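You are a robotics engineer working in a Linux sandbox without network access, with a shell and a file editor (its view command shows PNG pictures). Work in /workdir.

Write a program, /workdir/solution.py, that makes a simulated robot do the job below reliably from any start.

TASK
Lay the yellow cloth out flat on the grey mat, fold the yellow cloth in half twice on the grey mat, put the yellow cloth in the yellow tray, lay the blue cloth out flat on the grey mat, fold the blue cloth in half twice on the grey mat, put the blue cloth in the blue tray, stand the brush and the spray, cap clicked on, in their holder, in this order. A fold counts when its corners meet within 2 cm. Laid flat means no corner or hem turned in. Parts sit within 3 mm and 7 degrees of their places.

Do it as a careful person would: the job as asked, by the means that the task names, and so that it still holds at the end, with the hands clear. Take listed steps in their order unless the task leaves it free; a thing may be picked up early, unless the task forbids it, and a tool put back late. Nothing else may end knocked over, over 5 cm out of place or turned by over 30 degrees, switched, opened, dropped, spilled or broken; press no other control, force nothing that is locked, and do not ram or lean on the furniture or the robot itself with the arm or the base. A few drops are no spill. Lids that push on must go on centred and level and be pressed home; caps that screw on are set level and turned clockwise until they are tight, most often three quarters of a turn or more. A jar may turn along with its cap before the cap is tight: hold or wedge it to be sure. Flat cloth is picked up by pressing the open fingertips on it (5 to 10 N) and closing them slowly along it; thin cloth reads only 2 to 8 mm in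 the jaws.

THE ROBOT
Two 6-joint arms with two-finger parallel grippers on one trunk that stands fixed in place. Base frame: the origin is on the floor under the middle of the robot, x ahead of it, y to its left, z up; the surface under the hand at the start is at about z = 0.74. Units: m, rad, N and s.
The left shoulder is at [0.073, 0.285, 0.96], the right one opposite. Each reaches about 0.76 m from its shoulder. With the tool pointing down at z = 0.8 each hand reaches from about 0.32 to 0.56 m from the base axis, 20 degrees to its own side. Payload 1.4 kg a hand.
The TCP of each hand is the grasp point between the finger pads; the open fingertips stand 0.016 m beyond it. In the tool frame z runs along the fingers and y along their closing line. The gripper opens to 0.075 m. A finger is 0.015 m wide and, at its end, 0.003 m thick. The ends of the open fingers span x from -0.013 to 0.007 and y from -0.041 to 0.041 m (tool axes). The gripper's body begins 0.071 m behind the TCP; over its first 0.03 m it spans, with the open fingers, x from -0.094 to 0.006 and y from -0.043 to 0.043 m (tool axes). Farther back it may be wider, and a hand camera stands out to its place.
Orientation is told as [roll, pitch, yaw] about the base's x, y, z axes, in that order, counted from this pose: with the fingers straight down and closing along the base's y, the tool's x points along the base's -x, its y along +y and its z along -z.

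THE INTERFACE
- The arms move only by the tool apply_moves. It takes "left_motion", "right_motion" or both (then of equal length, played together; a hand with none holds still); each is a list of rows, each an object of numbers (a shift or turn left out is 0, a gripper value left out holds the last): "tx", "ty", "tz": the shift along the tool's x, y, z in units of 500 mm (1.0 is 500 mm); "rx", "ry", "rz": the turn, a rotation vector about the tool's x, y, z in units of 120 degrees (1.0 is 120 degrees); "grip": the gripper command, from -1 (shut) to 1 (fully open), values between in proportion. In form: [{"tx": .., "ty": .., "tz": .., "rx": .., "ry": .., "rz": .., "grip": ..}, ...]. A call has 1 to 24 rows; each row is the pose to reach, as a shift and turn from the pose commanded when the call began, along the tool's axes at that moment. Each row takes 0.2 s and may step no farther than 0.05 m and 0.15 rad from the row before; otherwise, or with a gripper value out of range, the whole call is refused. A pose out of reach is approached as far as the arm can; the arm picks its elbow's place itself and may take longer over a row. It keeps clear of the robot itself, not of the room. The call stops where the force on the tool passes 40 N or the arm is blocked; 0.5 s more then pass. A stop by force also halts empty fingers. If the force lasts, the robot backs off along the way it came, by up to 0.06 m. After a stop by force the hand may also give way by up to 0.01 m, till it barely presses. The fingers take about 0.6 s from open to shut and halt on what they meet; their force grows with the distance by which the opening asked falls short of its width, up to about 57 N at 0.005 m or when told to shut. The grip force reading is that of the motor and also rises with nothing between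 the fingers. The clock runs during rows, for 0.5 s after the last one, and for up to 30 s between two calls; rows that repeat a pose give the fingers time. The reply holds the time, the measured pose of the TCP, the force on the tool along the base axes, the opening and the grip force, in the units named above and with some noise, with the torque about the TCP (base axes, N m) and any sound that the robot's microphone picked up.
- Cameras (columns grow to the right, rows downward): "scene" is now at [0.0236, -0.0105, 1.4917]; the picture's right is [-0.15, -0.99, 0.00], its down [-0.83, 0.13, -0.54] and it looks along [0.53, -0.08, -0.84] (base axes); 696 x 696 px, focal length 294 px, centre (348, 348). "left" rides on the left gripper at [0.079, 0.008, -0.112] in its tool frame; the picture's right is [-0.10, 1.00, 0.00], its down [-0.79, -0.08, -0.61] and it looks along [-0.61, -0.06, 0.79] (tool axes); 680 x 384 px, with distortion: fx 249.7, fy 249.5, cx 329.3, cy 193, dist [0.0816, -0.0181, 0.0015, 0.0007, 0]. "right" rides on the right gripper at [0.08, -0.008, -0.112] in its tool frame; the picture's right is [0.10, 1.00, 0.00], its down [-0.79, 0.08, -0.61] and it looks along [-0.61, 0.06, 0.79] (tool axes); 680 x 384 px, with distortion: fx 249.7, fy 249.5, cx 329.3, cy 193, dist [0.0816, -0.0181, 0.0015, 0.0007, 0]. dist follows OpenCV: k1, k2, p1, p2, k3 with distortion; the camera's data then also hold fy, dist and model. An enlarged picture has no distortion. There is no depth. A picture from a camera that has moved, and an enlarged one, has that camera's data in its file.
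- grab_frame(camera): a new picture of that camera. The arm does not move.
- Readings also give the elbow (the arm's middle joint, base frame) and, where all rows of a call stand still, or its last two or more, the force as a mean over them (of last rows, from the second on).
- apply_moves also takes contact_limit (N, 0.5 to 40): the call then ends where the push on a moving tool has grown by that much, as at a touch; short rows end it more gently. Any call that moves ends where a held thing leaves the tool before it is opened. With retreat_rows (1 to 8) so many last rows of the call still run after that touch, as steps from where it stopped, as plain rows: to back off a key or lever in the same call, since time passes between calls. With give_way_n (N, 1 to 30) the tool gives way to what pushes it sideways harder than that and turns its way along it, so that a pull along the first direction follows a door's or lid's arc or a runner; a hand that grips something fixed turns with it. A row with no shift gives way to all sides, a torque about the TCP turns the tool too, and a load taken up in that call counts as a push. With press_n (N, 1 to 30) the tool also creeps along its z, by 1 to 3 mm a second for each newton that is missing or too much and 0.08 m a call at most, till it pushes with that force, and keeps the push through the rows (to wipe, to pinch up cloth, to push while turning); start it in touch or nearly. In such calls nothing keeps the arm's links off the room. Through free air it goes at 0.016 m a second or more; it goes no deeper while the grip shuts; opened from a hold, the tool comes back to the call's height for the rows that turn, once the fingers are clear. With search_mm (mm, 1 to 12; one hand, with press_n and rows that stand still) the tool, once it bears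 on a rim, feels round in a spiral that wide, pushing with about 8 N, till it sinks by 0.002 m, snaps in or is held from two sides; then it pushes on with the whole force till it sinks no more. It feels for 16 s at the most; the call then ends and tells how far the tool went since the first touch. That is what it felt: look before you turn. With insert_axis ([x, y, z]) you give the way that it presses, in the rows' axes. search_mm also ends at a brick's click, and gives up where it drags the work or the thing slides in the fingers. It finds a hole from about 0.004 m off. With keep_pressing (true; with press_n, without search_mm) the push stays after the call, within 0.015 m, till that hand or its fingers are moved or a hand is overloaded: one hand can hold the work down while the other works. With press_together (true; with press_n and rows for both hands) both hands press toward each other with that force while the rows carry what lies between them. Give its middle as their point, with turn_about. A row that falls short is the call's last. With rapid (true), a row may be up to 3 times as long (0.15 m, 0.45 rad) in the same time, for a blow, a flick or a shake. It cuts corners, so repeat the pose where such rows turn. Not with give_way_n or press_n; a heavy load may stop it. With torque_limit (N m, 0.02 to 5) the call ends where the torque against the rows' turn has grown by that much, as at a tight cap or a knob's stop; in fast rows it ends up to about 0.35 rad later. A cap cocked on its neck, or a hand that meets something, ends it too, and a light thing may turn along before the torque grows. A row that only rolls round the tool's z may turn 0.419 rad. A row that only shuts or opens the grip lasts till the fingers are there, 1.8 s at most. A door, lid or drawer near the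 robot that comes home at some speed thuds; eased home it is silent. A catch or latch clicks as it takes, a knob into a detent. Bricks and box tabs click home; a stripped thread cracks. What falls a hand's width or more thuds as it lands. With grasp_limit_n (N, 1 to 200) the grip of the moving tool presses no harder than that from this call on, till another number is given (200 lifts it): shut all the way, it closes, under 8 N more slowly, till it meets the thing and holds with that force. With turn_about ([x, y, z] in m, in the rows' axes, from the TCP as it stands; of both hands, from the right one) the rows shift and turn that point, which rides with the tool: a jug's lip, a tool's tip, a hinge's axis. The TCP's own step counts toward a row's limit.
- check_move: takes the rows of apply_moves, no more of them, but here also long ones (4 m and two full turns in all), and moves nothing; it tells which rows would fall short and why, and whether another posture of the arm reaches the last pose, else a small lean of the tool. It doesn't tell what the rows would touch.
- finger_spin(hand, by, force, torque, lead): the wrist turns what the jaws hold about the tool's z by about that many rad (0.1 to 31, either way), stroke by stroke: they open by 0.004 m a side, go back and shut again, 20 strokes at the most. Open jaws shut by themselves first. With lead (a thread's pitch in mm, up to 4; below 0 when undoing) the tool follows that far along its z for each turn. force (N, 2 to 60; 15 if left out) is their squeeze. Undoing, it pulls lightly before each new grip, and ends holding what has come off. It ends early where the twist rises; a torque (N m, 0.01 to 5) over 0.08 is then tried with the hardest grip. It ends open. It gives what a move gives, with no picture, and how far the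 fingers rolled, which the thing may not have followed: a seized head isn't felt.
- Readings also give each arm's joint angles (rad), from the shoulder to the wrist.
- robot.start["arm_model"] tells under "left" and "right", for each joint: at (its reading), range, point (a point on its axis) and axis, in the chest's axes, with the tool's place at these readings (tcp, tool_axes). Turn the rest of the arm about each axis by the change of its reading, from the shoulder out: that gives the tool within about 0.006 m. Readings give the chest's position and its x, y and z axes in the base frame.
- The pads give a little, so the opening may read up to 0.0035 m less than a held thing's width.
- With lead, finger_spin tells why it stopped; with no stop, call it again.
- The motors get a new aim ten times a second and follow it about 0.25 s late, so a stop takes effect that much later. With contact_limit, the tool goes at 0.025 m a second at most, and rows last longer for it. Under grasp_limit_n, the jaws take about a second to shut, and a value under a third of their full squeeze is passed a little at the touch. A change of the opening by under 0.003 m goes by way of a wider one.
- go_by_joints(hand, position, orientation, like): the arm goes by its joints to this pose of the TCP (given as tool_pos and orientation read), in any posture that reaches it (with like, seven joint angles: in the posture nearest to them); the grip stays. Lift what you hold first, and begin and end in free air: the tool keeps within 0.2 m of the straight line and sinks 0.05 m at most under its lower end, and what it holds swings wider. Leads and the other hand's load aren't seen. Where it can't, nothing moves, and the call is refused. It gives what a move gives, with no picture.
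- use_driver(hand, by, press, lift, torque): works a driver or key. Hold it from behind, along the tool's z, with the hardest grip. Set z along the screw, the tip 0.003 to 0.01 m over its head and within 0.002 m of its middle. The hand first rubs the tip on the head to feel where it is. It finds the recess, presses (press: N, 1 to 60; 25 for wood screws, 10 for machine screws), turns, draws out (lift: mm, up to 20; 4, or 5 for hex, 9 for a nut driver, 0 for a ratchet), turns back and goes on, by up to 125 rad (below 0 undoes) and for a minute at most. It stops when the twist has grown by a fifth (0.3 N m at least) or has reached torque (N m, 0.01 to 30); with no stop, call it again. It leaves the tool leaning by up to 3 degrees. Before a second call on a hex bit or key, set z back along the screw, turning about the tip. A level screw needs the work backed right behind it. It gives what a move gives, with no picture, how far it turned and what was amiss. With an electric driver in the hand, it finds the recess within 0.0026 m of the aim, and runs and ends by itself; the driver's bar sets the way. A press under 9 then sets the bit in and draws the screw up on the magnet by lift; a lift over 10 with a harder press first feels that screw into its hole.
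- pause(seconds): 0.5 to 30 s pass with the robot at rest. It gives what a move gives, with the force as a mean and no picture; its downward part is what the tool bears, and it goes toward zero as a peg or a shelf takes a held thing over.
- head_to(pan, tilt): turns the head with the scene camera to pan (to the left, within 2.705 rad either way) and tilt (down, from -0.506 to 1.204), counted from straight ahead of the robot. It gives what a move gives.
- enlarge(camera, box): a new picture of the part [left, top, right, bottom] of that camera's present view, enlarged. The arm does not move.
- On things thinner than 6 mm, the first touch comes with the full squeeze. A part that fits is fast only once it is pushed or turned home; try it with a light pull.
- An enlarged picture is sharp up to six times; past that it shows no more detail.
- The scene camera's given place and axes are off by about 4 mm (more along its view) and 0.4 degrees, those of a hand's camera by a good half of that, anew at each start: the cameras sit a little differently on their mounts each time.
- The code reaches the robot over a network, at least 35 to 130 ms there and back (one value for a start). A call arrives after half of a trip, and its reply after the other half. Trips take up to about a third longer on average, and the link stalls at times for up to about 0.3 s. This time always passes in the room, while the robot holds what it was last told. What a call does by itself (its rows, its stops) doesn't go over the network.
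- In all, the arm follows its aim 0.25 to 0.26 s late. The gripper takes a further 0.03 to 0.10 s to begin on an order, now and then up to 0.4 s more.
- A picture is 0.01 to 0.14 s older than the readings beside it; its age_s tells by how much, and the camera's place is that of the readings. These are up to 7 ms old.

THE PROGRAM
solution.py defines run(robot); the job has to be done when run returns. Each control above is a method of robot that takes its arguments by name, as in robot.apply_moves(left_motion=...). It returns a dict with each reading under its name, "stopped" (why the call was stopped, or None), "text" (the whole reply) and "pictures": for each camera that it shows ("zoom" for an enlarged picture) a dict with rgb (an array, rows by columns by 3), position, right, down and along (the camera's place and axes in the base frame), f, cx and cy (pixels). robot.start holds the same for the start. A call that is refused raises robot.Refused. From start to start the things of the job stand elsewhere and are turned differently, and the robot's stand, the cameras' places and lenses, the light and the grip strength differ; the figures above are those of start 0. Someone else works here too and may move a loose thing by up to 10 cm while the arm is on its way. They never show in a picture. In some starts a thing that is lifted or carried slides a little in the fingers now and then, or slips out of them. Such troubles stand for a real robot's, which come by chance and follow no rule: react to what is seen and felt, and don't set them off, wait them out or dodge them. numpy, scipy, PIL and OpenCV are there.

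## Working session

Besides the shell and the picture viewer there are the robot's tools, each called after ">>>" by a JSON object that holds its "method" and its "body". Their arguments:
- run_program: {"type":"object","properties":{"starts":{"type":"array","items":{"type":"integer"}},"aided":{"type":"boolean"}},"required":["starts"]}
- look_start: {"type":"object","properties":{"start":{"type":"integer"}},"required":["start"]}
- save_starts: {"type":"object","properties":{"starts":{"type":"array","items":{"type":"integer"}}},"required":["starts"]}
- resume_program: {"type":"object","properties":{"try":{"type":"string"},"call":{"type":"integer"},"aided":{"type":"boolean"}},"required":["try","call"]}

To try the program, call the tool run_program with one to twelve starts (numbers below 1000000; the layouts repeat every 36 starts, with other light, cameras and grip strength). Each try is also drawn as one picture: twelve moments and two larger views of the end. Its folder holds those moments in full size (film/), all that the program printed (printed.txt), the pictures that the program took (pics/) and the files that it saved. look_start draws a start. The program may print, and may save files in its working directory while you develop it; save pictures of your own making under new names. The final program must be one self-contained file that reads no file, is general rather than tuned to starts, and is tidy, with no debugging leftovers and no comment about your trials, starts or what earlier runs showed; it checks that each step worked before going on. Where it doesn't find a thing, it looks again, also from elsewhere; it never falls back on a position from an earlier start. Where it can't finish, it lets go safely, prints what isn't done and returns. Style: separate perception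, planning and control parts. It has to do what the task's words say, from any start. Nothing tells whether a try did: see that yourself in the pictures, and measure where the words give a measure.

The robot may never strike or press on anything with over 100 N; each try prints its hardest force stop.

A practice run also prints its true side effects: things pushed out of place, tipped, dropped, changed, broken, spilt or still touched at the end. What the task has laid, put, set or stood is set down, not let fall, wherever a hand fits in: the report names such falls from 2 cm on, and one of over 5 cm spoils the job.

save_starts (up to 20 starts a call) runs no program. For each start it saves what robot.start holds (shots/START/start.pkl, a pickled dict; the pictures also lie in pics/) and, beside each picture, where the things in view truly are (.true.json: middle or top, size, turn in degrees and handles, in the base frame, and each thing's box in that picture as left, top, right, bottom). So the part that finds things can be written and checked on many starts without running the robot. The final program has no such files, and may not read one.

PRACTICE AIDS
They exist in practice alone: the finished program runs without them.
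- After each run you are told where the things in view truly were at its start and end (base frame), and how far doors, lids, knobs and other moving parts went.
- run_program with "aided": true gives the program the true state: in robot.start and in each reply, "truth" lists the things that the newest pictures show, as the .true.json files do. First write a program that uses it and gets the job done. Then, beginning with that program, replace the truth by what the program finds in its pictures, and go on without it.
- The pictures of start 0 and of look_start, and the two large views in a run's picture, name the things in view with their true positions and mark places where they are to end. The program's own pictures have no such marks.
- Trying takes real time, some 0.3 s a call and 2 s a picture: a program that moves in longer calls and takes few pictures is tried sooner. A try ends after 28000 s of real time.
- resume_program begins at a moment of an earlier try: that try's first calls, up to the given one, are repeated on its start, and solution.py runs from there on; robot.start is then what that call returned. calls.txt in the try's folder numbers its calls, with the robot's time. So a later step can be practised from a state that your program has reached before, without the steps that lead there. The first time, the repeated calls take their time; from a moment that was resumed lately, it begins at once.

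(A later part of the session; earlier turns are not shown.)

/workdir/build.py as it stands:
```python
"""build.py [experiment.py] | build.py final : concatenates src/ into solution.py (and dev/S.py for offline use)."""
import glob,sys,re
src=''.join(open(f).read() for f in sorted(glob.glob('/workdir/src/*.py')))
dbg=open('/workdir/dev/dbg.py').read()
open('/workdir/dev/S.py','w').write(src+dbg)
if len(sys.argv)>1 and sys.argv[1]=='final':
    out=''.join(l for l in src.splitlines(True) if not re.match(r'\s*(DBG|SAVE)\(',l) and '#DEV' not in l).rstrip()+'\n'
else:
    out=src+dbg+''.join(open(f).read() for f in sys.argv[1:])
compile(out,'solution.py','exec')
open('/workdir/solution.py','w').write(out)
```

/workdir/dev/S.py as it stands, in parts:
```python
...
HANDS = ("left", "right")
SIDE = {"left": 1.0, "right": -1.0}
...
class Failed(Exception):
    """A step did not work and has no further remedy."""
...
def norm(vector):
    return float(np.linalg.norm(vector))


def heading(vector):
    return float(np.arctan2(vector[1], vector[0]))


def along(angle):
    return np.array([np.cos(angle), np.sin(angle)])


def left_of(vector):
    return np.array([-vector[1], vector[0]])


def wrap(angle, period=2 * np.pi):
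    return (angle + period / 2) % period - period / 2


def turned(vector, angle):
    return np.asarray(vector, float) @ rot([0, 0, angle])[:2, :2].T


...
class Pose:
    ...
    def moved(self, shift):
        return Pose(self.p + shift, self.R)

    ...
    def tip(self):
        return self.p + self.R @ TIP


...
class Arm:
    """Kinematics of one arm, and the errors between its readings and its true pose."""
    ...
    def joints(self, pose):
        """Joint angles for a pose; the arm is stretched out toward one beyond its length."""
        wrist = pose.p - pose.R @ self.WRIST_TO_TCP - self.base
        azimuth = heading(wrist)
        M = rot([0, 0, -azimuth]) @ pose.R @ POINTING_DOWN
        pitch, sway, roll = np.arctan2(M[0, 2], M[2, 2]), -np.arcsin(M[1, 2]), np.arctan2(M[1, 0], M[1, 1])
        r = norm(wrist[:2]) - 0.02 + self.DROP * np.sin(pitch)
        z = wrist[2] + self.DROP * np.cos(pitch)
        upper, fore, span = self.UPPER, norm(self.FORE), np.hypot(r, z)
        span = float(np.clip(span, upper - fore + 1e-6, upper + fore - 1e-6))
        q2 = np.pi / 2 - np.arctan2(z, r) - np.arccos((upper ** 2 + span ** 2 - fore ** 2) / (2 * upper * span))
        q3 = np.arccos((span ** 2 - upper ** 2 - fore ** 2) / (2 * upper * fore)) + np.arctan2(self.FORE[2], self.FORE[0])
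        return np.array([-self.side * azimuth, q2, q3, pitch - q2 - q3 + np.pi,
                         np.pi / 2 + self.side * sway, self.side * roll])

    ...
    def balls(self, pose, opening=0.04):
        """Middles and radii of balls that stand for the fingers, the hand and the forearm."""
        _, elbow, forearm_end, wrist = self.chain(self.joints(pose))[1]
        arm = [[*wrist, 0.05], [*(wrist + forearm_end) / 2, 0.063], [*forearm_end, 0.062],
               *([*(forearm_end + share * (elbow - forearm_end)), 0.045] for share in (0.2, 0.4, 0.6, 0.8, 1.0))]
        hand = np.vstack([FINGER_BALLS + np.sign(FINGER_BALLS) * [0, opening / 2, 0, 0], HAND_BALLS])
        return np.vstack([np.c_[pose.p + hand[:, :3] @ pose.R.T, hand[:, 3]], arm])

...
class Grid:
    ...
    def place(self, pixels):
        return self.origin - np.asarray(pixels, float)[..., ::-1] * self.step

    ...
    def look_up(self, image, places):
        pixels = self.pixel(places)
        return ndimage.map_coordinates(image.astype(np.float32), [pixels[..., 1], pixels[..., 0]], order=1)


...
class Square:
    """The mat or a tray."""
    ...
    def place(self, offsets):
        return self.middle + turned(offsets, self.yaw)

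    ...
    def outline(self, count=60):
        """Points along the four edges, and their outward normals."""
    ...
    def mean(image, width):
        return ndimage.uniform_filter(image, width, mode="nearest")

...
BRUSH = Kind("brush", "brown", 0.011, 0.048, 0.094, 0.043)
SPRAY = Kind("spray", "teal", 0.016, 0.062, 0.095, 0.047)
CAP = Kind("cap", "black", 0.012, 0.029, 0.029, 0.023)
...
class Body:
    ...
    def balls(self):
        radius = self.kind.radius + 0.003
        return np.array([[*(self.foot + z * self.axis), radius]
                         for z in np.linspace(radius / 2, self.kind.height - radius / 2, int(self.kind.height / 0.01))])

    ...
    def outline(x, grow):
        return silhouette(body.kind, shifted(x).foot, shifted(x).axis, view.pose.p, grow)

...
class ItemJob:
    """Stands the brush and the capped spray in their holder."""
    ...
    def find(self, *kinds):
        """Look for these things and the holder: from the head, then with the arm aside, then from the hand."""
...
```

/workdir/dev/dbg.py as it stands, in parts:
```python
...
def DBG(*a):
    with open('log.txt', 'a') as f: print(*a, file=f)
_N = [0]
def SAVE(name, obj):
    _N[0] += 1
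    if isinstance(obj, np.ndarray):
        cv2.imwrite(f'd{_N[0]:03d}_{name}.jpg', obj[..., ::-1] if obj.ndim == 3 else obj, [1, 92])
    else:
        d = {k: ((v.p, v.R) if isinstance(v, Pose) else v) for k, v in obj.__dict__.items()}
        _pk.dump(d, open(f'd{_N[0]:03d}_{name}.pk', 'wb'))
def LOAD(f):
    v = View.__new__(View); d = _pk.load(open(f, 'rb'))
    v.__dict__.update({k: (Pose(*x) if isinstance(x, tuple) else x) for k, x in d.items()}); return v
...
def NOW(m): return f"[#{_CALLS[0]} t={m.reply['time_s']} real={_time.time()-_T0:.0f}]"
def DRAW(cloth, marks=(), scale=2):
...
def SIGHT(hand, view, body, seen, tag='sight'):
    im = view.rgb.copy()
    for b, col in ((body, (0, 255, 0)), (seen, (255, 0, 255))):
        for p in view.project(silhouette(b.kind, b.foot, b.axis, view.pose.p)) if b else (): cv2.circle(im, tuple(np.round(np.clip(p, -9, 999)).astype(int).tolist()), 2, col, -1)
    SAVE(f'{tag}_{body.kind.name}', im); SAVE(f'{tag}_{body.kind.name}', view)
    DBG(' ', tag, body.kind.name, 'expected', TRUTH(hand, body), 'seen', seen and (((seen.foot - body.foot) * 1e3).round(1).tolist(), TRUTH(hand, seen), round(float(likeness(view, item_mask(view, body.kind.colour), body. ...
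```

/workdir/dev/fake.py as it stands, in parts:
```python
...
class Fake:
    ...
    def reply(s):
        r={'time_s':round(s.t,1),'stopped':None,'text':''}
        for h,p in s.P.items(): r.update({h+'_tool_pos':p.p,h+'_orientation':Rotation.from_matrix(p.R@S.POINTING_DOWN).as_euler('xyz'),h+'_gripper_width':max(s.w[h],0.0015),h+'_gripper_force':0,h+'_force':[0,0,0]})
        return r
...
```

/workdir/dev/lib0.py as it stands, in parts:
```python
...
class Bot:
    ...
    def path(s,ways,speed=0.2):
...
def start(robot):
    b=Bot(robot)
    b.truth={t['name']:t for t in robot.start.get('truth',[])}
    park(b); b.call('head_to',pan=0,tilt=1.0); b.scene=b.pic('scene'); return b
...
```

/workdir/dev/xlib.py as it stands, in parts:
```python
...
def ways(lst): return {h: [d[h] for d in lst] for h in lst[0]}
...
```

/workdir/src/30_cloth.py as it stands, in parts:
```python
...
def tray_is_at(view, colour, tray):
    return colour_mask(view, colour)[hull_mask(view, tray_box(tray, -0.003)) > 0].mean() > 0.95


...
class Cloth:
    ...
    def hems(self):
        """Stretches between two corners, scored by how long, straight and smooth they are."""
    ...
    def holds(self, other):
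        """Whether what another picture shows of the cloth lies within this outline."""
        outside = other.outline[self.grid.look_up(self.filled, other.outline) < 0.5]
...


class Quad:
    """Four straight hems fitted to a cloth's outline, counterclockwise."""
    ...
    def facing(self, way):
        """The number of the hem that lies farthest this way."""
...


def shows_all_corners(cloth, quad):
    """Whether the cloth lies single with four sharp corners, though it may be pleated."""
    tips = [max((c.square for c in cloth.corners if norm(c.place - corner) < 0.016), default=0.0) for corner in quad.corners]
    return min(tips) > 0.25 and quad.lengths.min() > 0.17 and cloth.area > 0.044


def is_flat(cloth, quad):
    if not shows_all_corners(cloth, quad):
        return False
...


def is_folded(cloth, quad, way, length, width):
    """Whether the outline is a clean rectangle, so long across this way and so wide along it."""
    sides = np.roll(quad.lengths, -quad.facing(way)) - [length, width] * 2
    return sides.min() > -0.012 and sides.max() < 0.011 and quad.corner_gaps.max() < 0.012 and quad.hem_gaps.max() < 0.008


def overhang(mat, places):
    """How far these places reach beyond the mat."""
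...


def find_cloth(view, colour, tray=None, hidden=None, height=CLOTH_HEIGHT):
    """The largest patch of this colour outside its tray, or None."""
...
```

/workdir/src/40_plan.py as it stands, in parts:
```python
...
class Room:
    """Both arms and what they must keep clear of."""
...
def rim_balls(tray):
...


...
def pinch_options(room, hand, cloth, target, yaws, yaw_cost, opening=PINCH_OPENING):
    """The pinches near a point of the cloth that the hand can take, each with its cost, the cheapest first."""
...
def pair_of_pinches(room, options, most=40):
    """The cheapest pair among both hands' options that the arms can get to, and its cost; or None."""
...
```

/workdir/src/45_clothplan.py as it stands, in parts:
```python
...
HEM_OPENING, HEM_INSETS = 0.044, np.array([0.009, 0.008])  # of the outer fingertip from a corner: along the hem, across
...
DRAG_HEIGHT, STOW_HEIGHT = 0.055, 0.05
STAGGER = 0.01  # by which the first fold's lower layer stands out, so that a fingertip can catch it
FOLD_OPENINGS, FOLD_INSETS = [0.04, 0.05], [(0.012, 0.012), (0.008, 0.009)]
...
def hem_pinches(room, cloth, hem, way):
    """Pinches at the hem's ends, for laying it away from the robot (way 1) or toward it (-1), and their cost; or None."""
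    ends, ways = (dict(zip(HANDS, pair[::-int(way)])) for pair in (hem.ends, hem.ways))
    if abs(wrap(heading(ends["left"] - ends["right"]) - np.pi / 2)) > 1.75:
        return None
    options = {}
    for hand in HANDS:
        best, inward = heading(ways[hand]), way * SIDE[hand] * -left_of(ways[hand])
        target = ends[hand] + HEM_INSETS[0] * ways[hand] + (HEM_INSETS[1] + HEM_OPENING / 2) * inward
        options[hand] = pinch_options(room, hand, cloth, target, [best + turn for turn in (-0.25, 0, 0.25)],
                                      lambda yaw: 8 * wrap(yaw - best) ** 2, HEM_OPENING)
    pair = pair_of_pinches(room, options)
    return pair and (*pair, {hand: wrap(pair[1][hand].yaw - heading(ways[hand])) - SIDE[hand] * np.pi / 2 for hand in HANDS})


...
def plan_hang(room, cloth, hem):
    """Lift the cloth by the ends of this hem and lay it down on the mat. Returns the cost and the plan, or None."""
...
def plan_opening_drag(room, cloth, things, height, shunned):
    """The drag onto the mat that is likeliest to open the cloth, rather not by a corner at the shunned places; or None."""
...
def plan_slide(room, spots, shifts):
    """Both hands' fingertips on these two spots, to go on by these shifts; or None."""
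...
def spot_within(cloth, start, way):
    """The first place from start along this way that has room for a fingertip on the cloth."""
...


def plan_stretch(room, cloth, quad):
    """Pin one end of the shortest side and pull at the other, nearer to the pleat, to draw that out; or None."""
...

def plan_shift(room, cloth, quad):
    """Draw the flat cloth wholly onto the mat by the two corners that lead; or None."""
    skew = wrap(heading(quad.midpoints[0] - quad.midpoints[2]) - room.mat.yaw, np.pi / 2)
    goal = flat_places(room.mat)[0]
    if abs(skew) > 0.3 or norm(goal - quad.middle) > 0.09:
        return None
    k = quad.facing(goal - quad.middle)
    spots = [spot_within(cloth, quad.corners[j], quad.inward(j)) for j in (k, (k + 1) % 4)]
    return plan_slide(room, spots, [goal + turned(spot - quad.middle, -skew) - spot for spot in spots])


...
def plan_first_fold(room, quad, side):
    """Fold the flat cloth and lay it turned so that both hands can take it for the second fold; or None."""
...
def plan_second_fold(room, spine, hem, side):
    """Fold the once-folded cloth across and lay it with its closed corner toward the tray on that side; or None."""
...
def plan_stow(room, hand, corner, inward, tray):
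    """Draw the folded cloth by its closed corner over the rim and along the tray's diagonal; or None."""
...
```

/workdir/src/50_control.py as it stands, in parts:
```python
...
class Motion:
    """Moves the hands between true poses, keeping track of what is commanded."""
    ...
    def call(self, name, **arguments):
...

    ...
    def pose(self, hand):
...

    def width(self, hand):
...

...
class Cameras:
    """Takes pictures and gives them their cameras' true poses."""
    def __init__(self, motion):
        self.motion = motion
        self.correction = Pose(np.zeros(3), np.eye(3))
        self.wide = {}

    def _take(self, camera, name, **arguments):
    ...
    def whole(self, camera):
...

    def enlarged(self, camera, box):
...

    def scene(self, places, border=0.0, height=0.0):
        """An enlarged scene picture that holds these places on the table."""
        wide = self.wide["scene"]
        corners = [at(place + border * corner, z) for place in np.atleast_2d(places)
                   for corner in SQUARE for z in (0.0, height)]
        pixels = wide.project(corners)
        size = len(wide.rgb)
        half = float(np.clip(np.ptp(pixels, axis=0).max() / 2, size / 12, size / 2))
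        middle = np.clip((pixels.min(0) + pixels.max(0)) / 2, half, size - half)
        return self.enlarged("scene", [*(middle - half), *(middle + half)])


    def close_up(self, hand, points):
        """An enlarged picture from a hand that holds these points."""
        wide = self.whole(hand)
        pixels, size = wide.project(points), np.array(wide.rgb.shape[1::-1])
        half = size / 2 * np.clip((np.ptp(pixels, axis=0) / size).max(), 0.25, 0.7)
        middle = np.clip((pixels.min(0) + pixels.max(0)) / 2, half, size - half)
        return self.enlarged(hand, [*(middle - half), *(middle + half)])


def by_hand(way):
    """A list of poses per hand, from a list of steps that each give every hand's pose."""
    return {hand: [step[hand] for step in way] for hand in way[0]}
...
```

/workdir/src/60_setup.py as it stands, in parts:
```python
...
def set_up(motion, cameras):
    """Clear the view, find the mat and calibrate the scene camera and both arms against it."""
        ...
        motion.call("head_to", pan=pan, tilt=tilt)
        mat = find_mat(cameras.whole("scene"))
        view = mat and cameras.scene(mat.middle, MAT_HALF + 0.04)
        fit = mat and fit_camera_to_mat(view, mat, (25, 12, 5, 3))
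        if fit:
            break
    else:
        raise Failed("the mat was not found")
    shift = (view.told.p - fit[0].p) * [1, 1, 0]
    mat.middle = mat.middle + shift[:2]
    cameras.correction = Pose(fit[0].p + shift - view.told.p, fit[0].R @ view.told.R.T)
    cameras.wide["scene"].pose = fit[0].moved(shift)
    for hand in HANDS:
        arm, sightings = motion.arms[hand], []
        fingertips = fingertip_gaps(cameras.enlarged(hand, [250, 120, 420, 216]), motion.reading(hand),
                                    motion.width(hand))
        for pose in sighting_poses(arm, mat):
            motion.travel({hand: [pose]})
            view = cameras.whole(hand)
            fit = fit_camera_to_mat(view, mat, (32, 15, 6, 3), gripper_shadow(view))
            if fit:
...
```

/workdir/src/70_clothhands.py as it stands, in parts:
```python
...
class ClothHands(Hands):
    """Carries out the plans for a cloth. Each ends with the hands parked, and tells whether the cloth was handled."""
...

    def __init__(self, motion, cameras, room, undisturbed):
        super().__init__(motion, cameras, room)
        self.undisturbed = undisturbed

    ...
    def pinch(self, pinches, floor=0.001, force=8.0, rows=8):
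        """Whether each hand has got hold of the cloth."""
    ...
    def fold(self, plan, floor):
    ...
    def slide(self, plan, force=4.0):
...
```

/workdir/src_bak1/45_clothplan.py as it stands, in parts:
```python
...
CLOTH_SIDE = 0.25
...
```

```bash
cd /workdir && python3 - <<'E'
p='src/45_clothplan.py'; s=open(p).read()
s=s.replace('''        options[hand] = pinch_options(room, hand, cloth, target, [best + turn for turn in (-0.25, 0, 0.25)],
                                      lambda yaw: 8 * wrap(yaw - best) ** 2, HEM_OPENING)
    pair = pair_of_pinches(room, options)
    return pair and (*pair, {hand: wrap(pair[1][hand].yaw - heading(ways[hand])) - SIDE[hand] * np.pi / 2 for hand in HANDS})
''','''        options[hand] = pinch_options(room, hand, cloth, target, best + np.add.outer([0, np.pi], [-0.25, 0, 0.25]).ravel(),
                                      lambda yaw: 8 * wrap(yaw - best, np.pi) ** 2 + 1.7 * (np.cos(yaw - best) < 0), HEM_OPENING)
    pair = pair_of_pinches(room, options)
    return pair and (*pair, {hand: wrap(pair[1][hand].yaw - heading(ways[hand]) - SIDE[hand] * np.pi / 2) for hand in HANDS})
''')
open(p,'w').write(s)
p='src/50_control.py'; s=open(p).read()
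s=s.replace('''        return self.enlarged("scene", [*(middle - half), *(middle + half)])


''','''        return self.enlarged("scene", [*(middle - half), *(middle + half)])

    def glance(self, find):
        """Turn the head this way and that until find(view) gives something, and turn it back."""
        pan, tilt = self.head
        for more_pan, more_tilt in ((0.0, 0.0), (0.4, -0.1), (-0.4, -0.1)):
            self.motion.call("head_to", pan=pan + more_pan, tilt=tilt + more_tilt)
            found = find(self.enlarged("scene", [140, 140, 556, 556]))
            if found:
                break
        self.motion.call("head_to", pan=pan, tilt=tilt)
        return found

''')
s=s.replace('''        self.wide = {}
''','''        self.wide, self.head = {}, None
''')
open(p,'w').write(s)
p='src/60_setup.py'; s=open(p).read()
s=s.replace('''    shift = (view.told.p''','''    cameras.head = pan, tilt
    shift = (view.told.p''')
s=s.replace('''    cameras.wide["scene"].pose = fit[0].moved(shift)
''','''    cameras.wide["scene"].pose = fit[0].moved(shift)
''')
open(p,'w').write(s)
p='build.py'; s=open(p).read()
s=s.replace("(DBG|SAVE)","(DBG|SAVE|SNAP|AIR|SIGHT)")
open(p,'w').write(s)
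open('dev/dbg.py','a').write('''
PHOTOS = {'keep': (), 'air': False}
def SNAP(hands, hs, label):
    if label not in PHOTOS['keep']: return
    ims = []
    for h in hs:
        im = cv2.resize(hands.cameras.enlarged(h, [235, 75, 435, 188]).rgb, (400, 226), interpolation=cv2.INTER_AREA); im = np.clip(im.astype(np.float32) ** 0.8 * 3.3, 0, 255).astype(np.uint8)
        cv2.putText(im, f'{h[0]} {label} w={hands.motion.width(h)*1e3:.1f}', (3, 216), 0, 0.55, (255, 0, 255), 2); ims.append(im)
    SAVE('snap_' + label, np.vstack(ims))
def AIR(hands):
    if PHOTOS['air']: SAVE('air', hands.cameras.scene([hands.motion.pose(h).tip[:2] for h in HANDS], 0.05, 0.10).rgb)
def SEEN(job, name):
    cl, q = job.cloth, job.quad
    if cl is None: DBG('SEEN', name, None); return
    SAVE(name, cl.view); SAVE(name, DRAW(cl, q.corners))
    tips = [round(max((c.square for c in cl.corners if norm(c.place - k) < 0.016), default=0.0), 1) for k in q.corners]
    DBG('SEEN', job.colour, name, f'd{_N[0]:03d} A={cl.area*1e4:.0f} len', (q.lengths * 1e3).round().astype(int).tolist(), 'cgap', (q.corner_gaps * 1e3).round().astype(int).tolist(), 'hgap', int(q.hem_gaps.max() * 1e3), 'tips', tips, 'over', round(overhang(job.room.mat, cl.outline) * 1e3), NOW(job.hands.motion))
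''')
E
cat > src/80_clothjob.py <<'E'


# ----------------------------------------------------------------------------
# The job: one cloth
# ----------------------------------------------------------------------------

LOOSE, FLAT, HALVED, QUARTERED, STOWED = range(5)


class ClothJob:
    """Lays one cloth flat, folds it twice and puts it into its tray, looking at it after every action."""

    ACTIONS = 45
    STATES = ("is not laid flat", "is not folded", "is folded only once", "is not in its tray")

    def __init__(self, motion, cameras, room, colour, side):
        self.cameras, self.room, self.colour, self.side = cameras, room, colour, side
        self.hands = ClothHands(motion, cameras, room, self.undisturbed)
        self.tray = self.cloth = self.quad = None
        self.state = LOOSE
        self.spine = self.crease = None  # the directions in which the first and the second fold lie
        self.last = "heap"
        self.held_hems, self.drawn_corners, self.stretches, self.shifts = [], [], 0, 0

    def find_tray(self):
        """An overview of the mat and the tray, in which the tray has been found."""
        view = self.cameras.scene(self.room.mat.place([[-0.22, -0.2 * self.side], [0.26, 0.45 * self.side]]))
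        if not (self.tray and tray_is_at(view, self.colour, self.tray)):
            self.tray = find_tray(view, self.colour) or self.cameras.glance(lambda other: find_tray(other, self.colour))
            if not self.tray:
                raise Failed(f"the {self.colour} tray was not found")
            self.room.things[self.colour + " tray"] = rim_balls(self.tray)
        return view

    def closer(self, cloth):
        return find_cloth(self.cameras.scene(cloth.outline[::10], 0.02, 0.02), self.colour, self.tray)

    def look(self):
        cloth = find_cloth(self.find_tray(), self.colour, self.tray)
        if cloth is None and self.state != QUARTERED:
            cloth = self.cameras.glance(lambda view: find_cloth(view, self.colour, self.tray))
        self.cloth = cloth and (self.closer(cloth) or cloth)
        self.quad = self.cloth and Quad(self.cloth)
        SEEN(self, self.last)  #DEV

    def undisturbed(self):
        now = find_cloth(self.cameras.scene(self.cloth.outline[::10], 0.06), self.colour, self.tray)
        DBG(' undisturbed', now is None or self.cloth.holds(now))
        return now is None or self.cloth.holds(now)

    def assess(self):
        """How far the job has got: a step on from before, as far as before, or back at the start."""
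        cloth, quad, half = self.cloth, self.quad, CLOTH_SIDE / 2
        if cloth is None:
            if self.state != QUARTERED:
                raise Failed(f"the {self.colour} cloth was not found")
            SAVE('tray', self.cameras.scene(self.tray.middle, 0.11))
            return STOWED
        if self.state >= HALVED and self.crease is not None and is_folded(cloth, quad, self.crease, half + STAGGER / 2, half):
            return QUARTERED
        if self.state >= FLAT and self.spine is not None and is_folded(cloth, quad, self.spine, CLOTH_SIDE, half + STAGGER / 2):
            return HALVED
        return FLAT if is_flat(cloth, quad) and overhang(self.room.mat, cloth.outline) < 0.002 else LOOSE

    def smooth(self):
        """Draw a pleat out, or the flat cloth onto the mat. Returns whether there was a way to."""
        if is_flat(self.cloth, self.quad):
            plan, self.last = self.shifts < 2 and plan_shift(self.room, self.cloth, self.quad), "shifted"
            self.shifts += 1
        else:
            plan, self.last = self.stretches < 3 and plan_stretch(self.room, self.cloth, self.quad), "stretched"
            self.stretches += 1
        if plan:
            self.hands.slide(plan)
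        return bool(plan)

    def hang(self):
        """Hang the cloth by its likeliest hem, rather another than the last times. Returns whether there was a way to."""
        def repeats(hem):
            return self.held_hems[1] if self.held_hems and norm(hem.ends.mean(0) - self.held_hems[0]) < 0.06 else 0

        best = None
        for score, hem in sorted(((hem.score - 0.6 * repeats(hem), hem) for hem in self.cloth.hems()), key=lambda pair: -pair[0])[:5]:
            if score < -0.6 or best and -3 * score > best[0]:
                break
            cost, plan = plan_hang(self.room, self.cloth, hem) or (np.inf, None)
            DBG(' hem', hem.ends.round(3).tolist(), round(score, 2), round(cost, 2), plan and (plan.onward[0], plan.ramp))
            if plan and (best is None or cost - 3 * score < best[0]):
                best = cost - 3 * score, plan, hem
        if best:
            _, plan, hem = best
            self.last, self.stretches, self.shifts = "laid", 0, 0
            if self.hands.hang(plan):
                self.held_hems = plan.end + plan.onward * (CLOTH_SIDE / 2 - 0.075), repeats(hem) + 1
        return bool(best)

    def drag(self):
        """Draw the cloth onto the mat by a corner; lift it high if that was the last thing tried."""
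        things = [balls[0, :2] for name, balls in self.room.things.items() if name in (BRUSH.name, SPRAY.name, CAP.name)]
        heights = [0.27, DRAG_HEIGHT] if len(self.drawn_corners) % 4 == 2 else [DRAG_HEIGHT]
        plan = next(filter(None, (plan_opening_drag(self.room, self.cloth, things, height, self.drawn_corners[-2:])
                                  for height in heights)), None)
        if plan is None:
            raise Failed(f"the hands have no way to the {self.colour} cloth")
        (hand, pinch), = plan.pinches.items()
        DBG(' drag', hand, pinch.place.round(3), plan.way[-1][hand].tip.round(3), len(plan.way))
        self.drawn_corners += [pinch.place, plan.way[-1][hand].tip[:2]]
        self.last, self.held_hems, self.stretches, self.shifts = "dragged", [], 0, 0
        self.hands.drag(plan)

    def flatten(self):
        self.spine = self.crease = None
        near = norm(self.cloth.middle - self.room.mat.middle) < 0.17
        smoothing = shows_all_corners(self.cloth, self.quad) and overhang(self.room.mat, self.cloth.outline) < 0.05
        if not (near and (smoothing and self.smooth() or self.hang())):
            self.drag()

    def halve(self):
        plan = plan_first_fold(self.room, self.quad, self.side)
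        if not plan:
            return self.flatten()
        DBG(' fold1', np.degrees(heading(plan.onward)).round(), {h: (p.place.round(3).tolist(), round(float(p.lean), 1)) for h, p in plan.pinches.items()})
        self.last, self.spine, self.held_hems = "fold1", plan.onward, []
        self.hands.fold(plan, 0.001)

    def quarter(self):
        k = self.quad.facing(self.spine)
        spine, hem = self.quad.midpoints[[k, k - 2]]
        plan = plan_second_fold(self.room, spine, hem, self.side)
        if not plan:
            return self.flatten()
        DBG(' fold2', np.degrees(heading(plan.onward)).round(), {h: (p.place.round(3).tolist(), round(float(p.lean), 1)) for h, p in plan.pinches.items()})
        self.last, self.crease = "fold2", plan.onward
        if self.hands.fold(plan, 0.002):
            self.spine = left_of(plan.onward) * np.sign(spine[1] - hem[1])

    def stow(self):
        k = int(np.argmax(self.quad.corners @ (self.spine + self.crease)))
        inward = self.quad.inward(k)
        corner = self.cloth.outline[(self.cloth.outline @ inward).argmin()]
        plan = plan_stow(self.room, "left" if self.side > 0 else "right", corner, inward, self.tray)
        if not plan:
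            return self.flatten()
        self.last = "stowed"
        SAVE('empty', self.cameras.scene(self.tray.middle, 0.11))
        self.hands.drag(plan, 0.1, 0.003)

    def do(self):
        for _ in range(self.ACTIONS):
            self.look()
            self.state = self.assess()
            DBG('STATE', self.state)
            if self.state == STOWED:
                return
            DEV_HOOK(self)  #DEV
            (self.flatten, self.halve, self.quarter, self.stow)[self.state]()
        raise Failed(f"the {self.colour} cloth {self.STATES[self.state]}")
E
cat > dev/e12.py <<'E'
LIMIT = 400
def DEV_HOOK(job):
    t = job.hands.motion.reply['time_s']
    if job.state == LOOSE and t > LIMIT - 110 and job.cloth.area > 0.058 and job.last[:4] != 'fold': job.state = FLAT; DBG('FORCED flat')
    if job.state == LOOSE and job.last == 'fold1' and job.cloth.area < 0.036 and job.quad.hem_gaps.max() < 0.012: job.state = HALVED; DBG('FORCED halved')
    if job.state == LOOSE and job.last == 'fold2': job.state = QUARTERED; DBG('FORCED quartered')
    if t > LIMIT - 50 * (job.state == LOOSE): raise Failed('time')
    PHOTOS['keep'] = {LOOSE: ('top', 'spread'), FLAT: (), HALVED: ('landed', 'closed', 'lifted', 'down', 'free'), QUARTERED: ('closed', 'down')}[job.state]; PHOTOS['air'] = job.state != FLAT
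def run(robot):
    global STAGGER
    try:
        no = int(_os.getcwd().split('start')[-1]); col, STAGGER, FOLD_OPENINGS[1] = LANES[no]
        m = Motion(robot); c = Cameras(m); mat = set_up(m, c); room = Room(m.arms, mat); DBG(mat, LANES[no], NOW(m)); c.whole('scene')
        jobs = {cc: ClothJob(m, c, room, cc, s) for cc, s in (('yellow', 1), ('blue', -1))}
        for j in jobs.values(): j.find_tray()
        ItemJob(m, c, room).look()
        jobs[col].do(); DBG('DONE', NOW(m))
        if m.reply['time_s'] < LIMIT - 140: jobs['blue' if col == 'yellow' else 'yellow'].do(); DBG('DONE', NOW(m))
    except Failed as e: DBG('FAILED', e)
    except Exception:
        import traceback; DBG(traceback.format_exc())
LANES = {0: ('yellow', 0.01, 0.045), 2: ('yellow', 0.01, 0.06), 5: ('yellow', 0.012, 0.045), 6: ('yellow', 0.008, 0.05), 9: ('yellow', 0.01, 0.05), 12: ('yellow', 0.0, 0.075), 15: ('yellow', 0.01, 0.04),
         1: ('blue', 0.01, 0.05), 4: ('blue', 0.01, 0.04), 24: ('blue', 0.012, 0.06), 13: ('blue', 0.01, 0.045), 7: ('blue', 0.008, 0.045)}
E
cat > dev/t_plan.py <<'E'
"""Plans on saved cloth views: feasibility and CPU time."""
import sys,glob,re,pickle,time,os
sys.path.insert(0,'/workdir/dev'); import S; from S import *
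os.chdir('/tmp')
for f in sorted(glob.glob('/workdir/runs/021_*/d*.pk')):
    name=f.split('_')[-1][:-3]
    if name not in sys.argv[1].split(','): continue
    log=open(os.path.dirname(f)+'/log.txt').read(); mid=[float(x) for x in re.search(r'array\(\[(.*?)\]',log).group(1).split(',')]
    no=int(f.split('start')[1].split('/')[0]); col='blue' if no in (1,4,24) else 'yellow'; side=1 if col=='yellow' else -1
    mat=Square(np.array(mid),0.0); room=Room({h:Arm(h) for h in HANDS},mat); tray=Square(mat.place([0.14,0.272*side]),0.0); room.things['t']=rim_balls(tray)
    cl=find_cloth(LOAD(f),col,tray); q=Quad(cl); t=time.time(); out=[]
    if name=='heap': p=plan_opening_drag(room,cl,[],DRAG_HEIGHT,[]); out+=[p and list(p.pinches)]; p=plan_opening_drag(room,cl,[],0.27,[]); out+=[bool(p)]
    elif name=='fold1':
        k=q.facing(along(1.05*side)); p=plan_second_fold(room,q.midpoints[k],q.midpoints[k-2],side); out+=[p and (p.onward.round(1),[round(x.lean,1) for x in p.pinches.values()])]
    elif name=='fold2':
        k=int(np.argmax(q.corners@[1,side])); out+=[bool(plan_stow(room,'left',q.corners[k],q.inward(k),tray))]
    else:
        out+=[int(shows_all_corners(cl,q)),int(is_flat(cl,q))]
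        if shows_all_corners(cl,q): p=plan_stretch(room,cl,q); out+=['st',p and [(x.place-mat.middle).round(2).tolist() for x in p.pinches.values()]]
        if cl.area>0.059: p=plan_first_fold(room,q,side); out+=['f1',p and np.degrees(heading(p.onward)).round(),'sh',bool(plan_shift(room,cl,q))]
        for h in sorted(cl.hems(),key=lambda h:-h.score)[:2]: p=plan_hang(room,cl,h); out+=[round(h.score,1),p and (round(float(p[0]),1),int(p[1].onward[0]),p[1].ramp)]
    print(no,mid,f.split('/')[-1][:9],round(cl.area*1e4),*out,f'{time.time()-t:.1f}s')
E
python3 build.py dev/e12.py && python3 dev/t_plan.py heap,fold1,fold2 && timeout 550 python3 dev/t_plan.py dragged,stretched
```

```text
0 [0.4345, 0.0112] d001_heap 292 ['right'] True 0.4s
0 [0.4345, 0.0112] d034_fold 226 (array([1., 0.]), [np.float64(0.6), np.float64(0.7)]) 0.2s
0 [0.4345, 0.0112] d045_fold 205 True 0.1s
1 [0.4258, 0.116] d001_heap 167 ['left'] True 0.3s
12 [0.4358, 0.0605] d001_heap 304 ['right'] True 0.3s
12 [0.4358, 0.0605] d027_fold 264 (array([1., 0.]), [np.float64(0.2), np.float64(0.2)]) 0.2s
12 [0.4358, 0.0605] d038_fold 157 True 0.0s
15 [0.4827, 0.1581] d001_heap 278 ['left'] True 0.4s
15 [0.4827, 0.1581] d027_fold 328 (array([1., 0.]), [np.float64(0.5), np.float64(0.5)]) 0.1s
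15 [0.4827, 0.1581] d038_fold 200 True 0.0s
2 [0.5373, 0.1071] d001_heap 265 ['left'] True 0.4s
2 [0.5373, 0.1071] d020_fold 300 None 0.0s
24 [0.5289, 0.0053] d001_heap 145 ['right'] True 0.6s
3 [0.4819, 0.1115] d001_heap 308 ['left'] True 0.4s
4 [0.5346, -0.0364] d001_heap 219 ['right'] True 0.4s
6 [0.4811, 0.01] d001_heap 288 ['right'] True 0.3s
6 [0.4811, 0.01] d016_fold 237 None 0.0s
7 [0.4822, 0.0084] d001_heap 281 ['right'] True 0.3s
7 [0.4822, 0.0084] d012_fold 312 (array([1., 0.]), [np.float64(0.4), np.float64(0.6)]) 0.2s
7 [0.4822, 0.0084] d023_fold 171 True 0.0s
8 [0.4791, 0.0587] d001_heap 300 ['left'] True 0.4s
9 [0.4866, 0.0601] d001_heap 301 ['left'] True 0.5s
0 [0.4345, 0.0112] d004_drag 620 0 0 f1 50.0 sh False 1.0 None 0.9 None 6.0s
0 [0.4345, 0.0112] d029_stre 520 0 0 0.9 None 0.9 (0.1, 1, 1.0) 0.7s
1 [0.4258, 0.116] d004_drag 583 0 0 1.1 None 0.9 None 0.4s
1 [0.4258, 0.116] d015_stre 556 0 0 1.1 (3.5, -1, 1.0) 1.1 (0.4, 1, 1.0) 1.0s
1 [0.4258, 0.116] d019_stre 507 0 0 0.6 None 0.4 (3.2, -1, 1.0) 0.8s
1 [0.4258, 0.116] d044_stre 630 0 0 f1 -60.0 sh True 1.2 None 1.0 (0.9, -1, 1.0) 1.8s
1 [0.4258, 0.116] d055_stre 599 0 0 f1 -60.0 sh True 1.4 (0.1, -1, 1.0) 1.3 None 1.8s
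1 [0.4258, 0.116] d059_stre 601 0 0 f1 -60.0 sh True 1.4 (0.1, -1, 1.0) 1.3 None 2.1s
12 [0.4358, 0.0605] d004_drag 621 1 1 st [[-0.05, 0.15], [0.1, 0.04]] f1 60.0 sh False 1.5 (0.1, -1, 1.0) 1.4 None 2.5s
12 [0.4358, 0.0605] d022_stre 595 1 0 st [[0.08, 0.06], [-0.16, 0.1]] f1 60.0 sh True 1.5 (1.0, -1, 1.0) 1.5 None 2.2s
15 [0.4827, 0.1581] d004_drag 191 0 0 -0.1 None 0.4s
15 [0.4827, 0.1581] d007_drag 518 0 0 0.6 (1.4, 1, 1.0) 0.2 (0.1, -1, 1.0) 1.0s
15 [0.4827, 0.1581] d018_stre 599 0 0 f1 60.0 sh True 1.2 None 0.9 (1.4, 1, 1.0) 1.7s
15 [0.4827, 0.1581] d022_stre 634 0 0 f1 60.0 sh True 1.2 None 1.0 (1.4, 1, 1.0) 1.6s
2 [0.5373, 0.1071] d004_drag 589 0 0 0.3 (0.2, -1, 1.0) 0.1 None 0.7s
2 [0.5373, 0.1071] d015_stre 616 0 0 f1 80.0 sh True 0.4 (4.0, -1, 1.0) 0.3 (0.1, -1, 1.0) 2.4s
24 [0.5289, 0.0053] d004_drag 365 0 0 -1.3 (0.4, -1, 1.0) -1.3 None 1.2s
24 [0.5289, 0.0053] d035_drag 242 0 0 -0.2 None -1.5 None 0.3s
24 [0.5289, 0.0053] d038_drag 262 0 0 -0.8 None -1.2 (1.2, -1, 1.0) 0.8s
4 [0.5346, -0.0364] d004_drag 591 0 0 f1 None sh False 0.3 (0.3, -1, 1.0) -0.2 (2.2, -1, 1.0) 1.1s
4 [0.5346, -0.0364] d014_drag 280 0 0 -1.2 None -2.0 None 0.4s
4 [0.5346, -0.0364] d017_drag 289 0 0 -1.2 None -1.3 None 0.3s
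4 [0.5346, -0.0364] d020_drag 200 0 0 -1.5 (3.2, -1, 1.0) -1.6 (1.4, -1, 1.0) 1.4s
6 [0.4811, 0.01] d004_drag 610 0 0 f1 90.0 sh False 1.4 (0.2, -1, 1.0) 1.1 None 5.6s
7 [0.4822, 0.0084] d004_drag 288 0 0 -0.6 (2.5, 1, 1.0) -1.6 (1.6, 1, 1.0) 1.0s
7 [0.4822, 0.0084] d007_drag 616 0 0 f1 60.0 sh False 1.3 None 0.6 (0.1, -1, 1.0) 1.3s
8 [0.4791, 0.0587] d004_drag 549 0 0 0.9 (0.3, 1, 1.0) 0.7 None 0.6s
8 [0.4791, 0.0587] d036_stre 624 0 0 f1 60.0 sh True 1.4 None 0.3 (0.8, 1, 1.0) 1.4s
9 [0.4866, 0.0601] d004_drag 614 0 0 f1 60.0 sh False 0.3 (0.1, -1, 1.0) 0.2 (2.6, -1, 1.0) 1.8s
9 [0.4866, 0.0601] d015_stre 562 1 0 st [[-0.11, -0.15], [0.09, -0.14]] 1.4 (4.1, -1, 1.0) 1.0 (0.3, 1, 1.0) 1.3s
9 [0.4866, 0.0601] d019_stre 505 1 0 st [[-0.15, -0.14], [0.05, -0.14]] 0.9 None 0.9 (0.3, 1, 1.0) 2.1s
9 [0.4866, 0.0601] d030_stre 528 0 0 1.3 (3.2, -1, 1.0) 1.0 (0.3, 1, 1.0) 1.3s
9 [0.4866, 0.0601] d034_stre 496 1 0 st [[-0.15, -0.14], [0.05, -0.14]] 1.0 (3.4, -1, 1.0) 0.9 (0.4, 1, 1.0) 1.9s
9 [0.4866, 0.0601] d045_stre 540 1 0 st [[-0.11, -0.13], [0.08, -0.14]] 1.3 None 1.0 (0.5, 1, 1.0) 1.4s
9 [0.4866, 0.0601] d049_stre 508 1 0 st [[-0.15, -0.14], [0.05, -0.14]] 0.9 None 0.8 (0.3, 1, 1.0) 1.2s
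9 [0.4866, 0.0601] d060_stre 532 0 0 1.2 None 0.9 (0.7, 1, 1.0) 1.0s
9 [0.4866, 0.0601] d064_stre 510 0 0 1.0 (3.1, -1, 1.0) 0.9 (0.3, 1, 1.0) 1.3s
```

```bash
cd /workdir && python3 - <<'E'
p='src/30_cloth.py'; s=open(p).read()
a=s.index('def shows_all_corners'); b=s.index('def is_folded')
s=s[:a]+'''def is_spread(cloth, quad):
    """Whether the cloth lies single and four-sided, though it may be pleated or have a tip turned in."""
    return cloth.area > 0.044 and quad.hem_gaps.max() < 0.016 and 0.17 < quad.lengths.min() and quad.lengths.max() < 0.275


def is_flat(cloth, quad):
    """Whether it has its whole size, straight hems and four sharp corners."""
    tips = [max((c for c in cloth.corners if norm(c.place - corner) < 0.016), key=lambda c: c.square, default=None)
            for corner in quad.corners]
    if not all(tip and tip.square > 0.25 for tip in tips):
        return False
    sides = np.array([norm(a.place - b.place) for a, b in zip(tips, tips[1:] + tips[:1])])
    return abs(sides - CLOTH_SIDE).max() < 0.009 and cloth.area > 0.0605 and quad.hem_gaps.max() < 0.007


'''+s[b:]
open(p,'w').write(s)
p='src/45_clothplan.py'; s=open(p).read()
s=s.replace('''def plan_shift(''','''def plan_corner_pull(room, cloth, quad):
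    """Pin the cloth and pull a rumpled corner out along the diagonal; or None."""
    def rumple(k):
        places = quad.corners[k] + np.array([r * turned(quad.inward(k), a) for r in (0.025, 0.035, 0.045) for a in np.arange(-0.6, 0.7, 0.1)])
        return min(quad.corner_gaps[k], 0.02) * (cloth.grid.look_up(cloth.creases, places).mean() > 0.008)

    k = max(range(4), key=rumple)
    start, way = quad.corners[k], quad.inward(k)
    plans = (plan_slide(room, [spot_within(cloth, start, way), start + far * turned(way, angle)], [-(rumple(k) + 0.006) * way, np.zeros(2)])
             for far, angle in ((0.25, 0.0), (0.18, 0.0), (0.2, 0.45), (0.2, -0.45)) if rumple(k) > 0.005)
    return next(filter(None, plans), None)


def plan_shift(''')
open(p,'w').write(s)
p='src/80_clothjob.py'; s=open(p).read()
a=s.index('    def smooth'); b=s.index('    def hang')
s=s[:a]+'''    def smooth(self):
        """Draw a pleat out, or the flat cloth onto the mat, unless that has been in vain. Returns whether it is tried."""
        cloth, quad = self.cloth, self.quad
        planners = [plan_shift] if is_flat(cloth, quad) else [plan_stretch] * int(quad.lengths.min() < 0.243) + [plan_corner_pull]
        for planner in planners:
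            areas = self.smoothed.setdefault(planner, [])
            worth = len(areas) < 2 if planner is plan_shift else not areas or len(areas) < 3 and cloth.area > areas[-1] + 0.0008
            plan = worth and planner(self.room, cloth, quad)
            if plan:
                self.last = planner.__name__[5:]  #DEV
                if self.hands.slide(plan):
                    areas.append(cloth.area)
                return True
        return False

'''+s[b:]
s=s.replace('''        self.held_hems, self.drawn_corners, self.stretches, self.shifts = [], [], 0, 0''','''        self.held_hems, self.drawn_corners, self.smoothed = [], [], {}''')
s=s.replace('''self.last, self.stretches, self.shifts = "laid", 0, 0''','''self.last, self.smoothed = "laid", {}''')
s=s.replace('''self.last, self.held_hems, self.stretches, self.shifts = "dragged", [], 0, 0''','''self.last, self.held_hems, self.smoothed = "dragged", [], {}''')
s=s.replace('''        smoothing = shows_all_corners(self.cloth, self.quad) and overhang(self.room.mat, self.cloth.outline) < 0.05''','''        smoothing = is_spread(self.cloth, self.quad) and overhang(self.room.mat, self.cloth.outline) < 0.04''')
open(p,'w').write(s)
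E
cat > dev/dry.py <<'E'
"""Dry run of the cloth job on saved views: only catches coding errors."""
exec(open('/workdir/dev/fake.py').read())
d='/tmp/dry_start0'; os.makedirs(d,exist_ok=True); os.chdir(d); os.system(f'rm -f {d}/*')
R='/workdir/runs/021_start'
seq=iter([R+x for x in ('0/d001_heap.pk','0/d004_dragged.pk','12/d018_laid.pk','12/d022_stretched.pk','7/d007_dragged.pk','6/d011_laid.pk','15/d027_fold1.pk','7/d023_fold2.pk')])
state={'v':None}
mat=S.Square(np.array([0.45,0.03]),0.0)
def su(m,c): m.truth={}; return mat
S.set_up=su; S.Cameras.whole=lambda *a:None; S.SNAP=lambda *a:None; S.ItemJob.look=lambda s:None
S.Cameras.scene=lambda *a:state['v']
def ft(s): s.tray=S.Square(mat.place([0.14,0.272*s.side]),0.0); return state['v']
S.ClothJob.find_tray=ft; look=S.ClothJob.look
def lk(s): state['v']=S.LOAD(next(seq)); look(s)
S.ClothJob.look=lk; S.LIMIT=1000
S.run(Fake()); os.system("grep -vE '^ (landed|closed|pressed|spread|carried|top|swept|undist)' log.txt | cut -c1-200 | tail -50")
E
python3 build.py dev/e12.py && python3 dev/dry.py
```

```text
Square(middle=array([0.45, 0.03]), yaw=0.0) ('yellow', 0.01, 0.045) [#0 t=0 real=0]
SEEN yellow heap d002 A=292 len [167, 227, 130, 193] cgap [24, 23, 15, 15] hgap 20 tips [0.0, 0.0, 0.0, 0.0] over 145 [#0 t=0 real=0]
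STATE 0
 drag right [0.429 0.219] [ 0.57  -0.09   0.752] 4
SEEN yellow dragged d004 A=620 len [250, 245, 250, 255] cgap [2, 9, 2, 10] hgap 4 tips [1.0, 0.6, 0.9, 0.2] over 24 [#11 t=18.9 real=1]
STATE 0
 hem [[0.274, -0.039], [0.479, -0.164]] 0.99 inf None
 hem [[0.479, -0.164], [0.619, 0.039]] 0.93 inf None
 hem [[0.41, 0.167], [0.274, -0.039]] 0.74 0.17 (np.float64(-1.0), 1.0)
 gap 0.236 0.232
SEEN yellow laid d007 A=504 len [184, 248, 218, 255] cgap [3, 7, 2, 7] hgap 4 tips [0.8, 0.8, 0.9, 1.0] over -32 [#27 t=44.3 real=6]
STATE 0
 slid l [0.502 0.016] z=-19.1 tilt=-2.5 w=1.5 g=0 F=[0. 0. 0.] | r [0.244 0.035] z=-21.6 tilt=6.9 w=1.5 g=0 F=[0. 0. 0.] t=53.3 #33 [[-12.0, 9.0], [-86.0, -10.0]] [[0.0, 0.0], [-52.0, 9.0]]
SEEN yellow stretch d009 A=595 len [245, 242, 242, 243] cgap [1, 0, 3, 3] hgap 3 tips [1.0, 1.0, 1.0, 1.0] over 22 [#36 t=57.8 real=11]
STATE 0
 slid l [0.53  0.122] z=-16.7 tilt=0.6 w=1.5 g=0 F=[0. 0. 0.] | r [0.272 0.143] z=-18.0 tilt=2.5 w=1.5 g=0 F=[0. 0. 0.] t=66.4 #42 [[18.0, 2.0], [-6.0, -15.0]] [[12.0, -2.0], [0.0, 0.0]]
SEEN yellow stretch d011 A=616 len [255, 248, 247, 250] cgap [10, 18, 1, 6] hgap 7 tips [0.3, 0.0, 1.0, 0.9] over 9 [#45 t=71.3 real=12]
STATE 0
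 slid l [0.437 0.084] z=-11.7 tilt=-0.0 w=1.5 g=0 F=[0. 0. 0.] | r [ 0.51  -0.179] z=-19.1 tilt=-2.4 w=1.5 g=0 F=[0. 0. 0.] t=79.5 #51 [[-9.0, 5.0], [-3.0, -48.0]] [[0.0, 0.0], [7.0, -23.0]]
SEEN yellow corner_pull d013 A=629 len [251, 247, 251, 255] cgap [3, 4, 2, 3] hgap 4 tips [1.0, 0.9, 1.0, 0.9] over -6 [#54 t=83.6 real=13]
STATE 1
 fold1 60.0 {'left': ([0.48, 0.122], 0.2), 'right': ([0.484, -0.106], 0.2)}
SEEN yellow fold1 d015 A=328 len [258, 129, 257, 126] cgap [2, 9, 1, 2] hgap 3 tips [0.5, 0.0, 0.9, 0.7] over 30 [#67 t=106.3 real=15]
STATE 2
 fold2 0.0 {'left': ([0.505, 0.17], 0.5), 'right': ([0.459, 0.069], 0.5)}
SEEN yellow fold2 d018 A=171 len [144, 115, 143, 140] cgap [25, 6, 10, 2] hgap 19 tips [0.0, 0.5, 0.0, 0.9] over -35 [#79 t=128.3 real=16]
STATE 0
FORCED quartered
Traceback (most recent call last):
  File "/workdir/solution.py", line 2479, in run
    jobs[col].do(); DBG('DONE', NOW(m))
    ~~~~~~~~~~~~^^
  File "/workdir/solution.py", line 2257, in do
    self.look()
    ~~~~~~~~~^^
  File "/workdir/dev/dry.py", line 13, in lk
    def lk(s): state['v']=S.LOAD(next(seq)); look(s)
                                 ~~~~^^^^^
StopIteration
```

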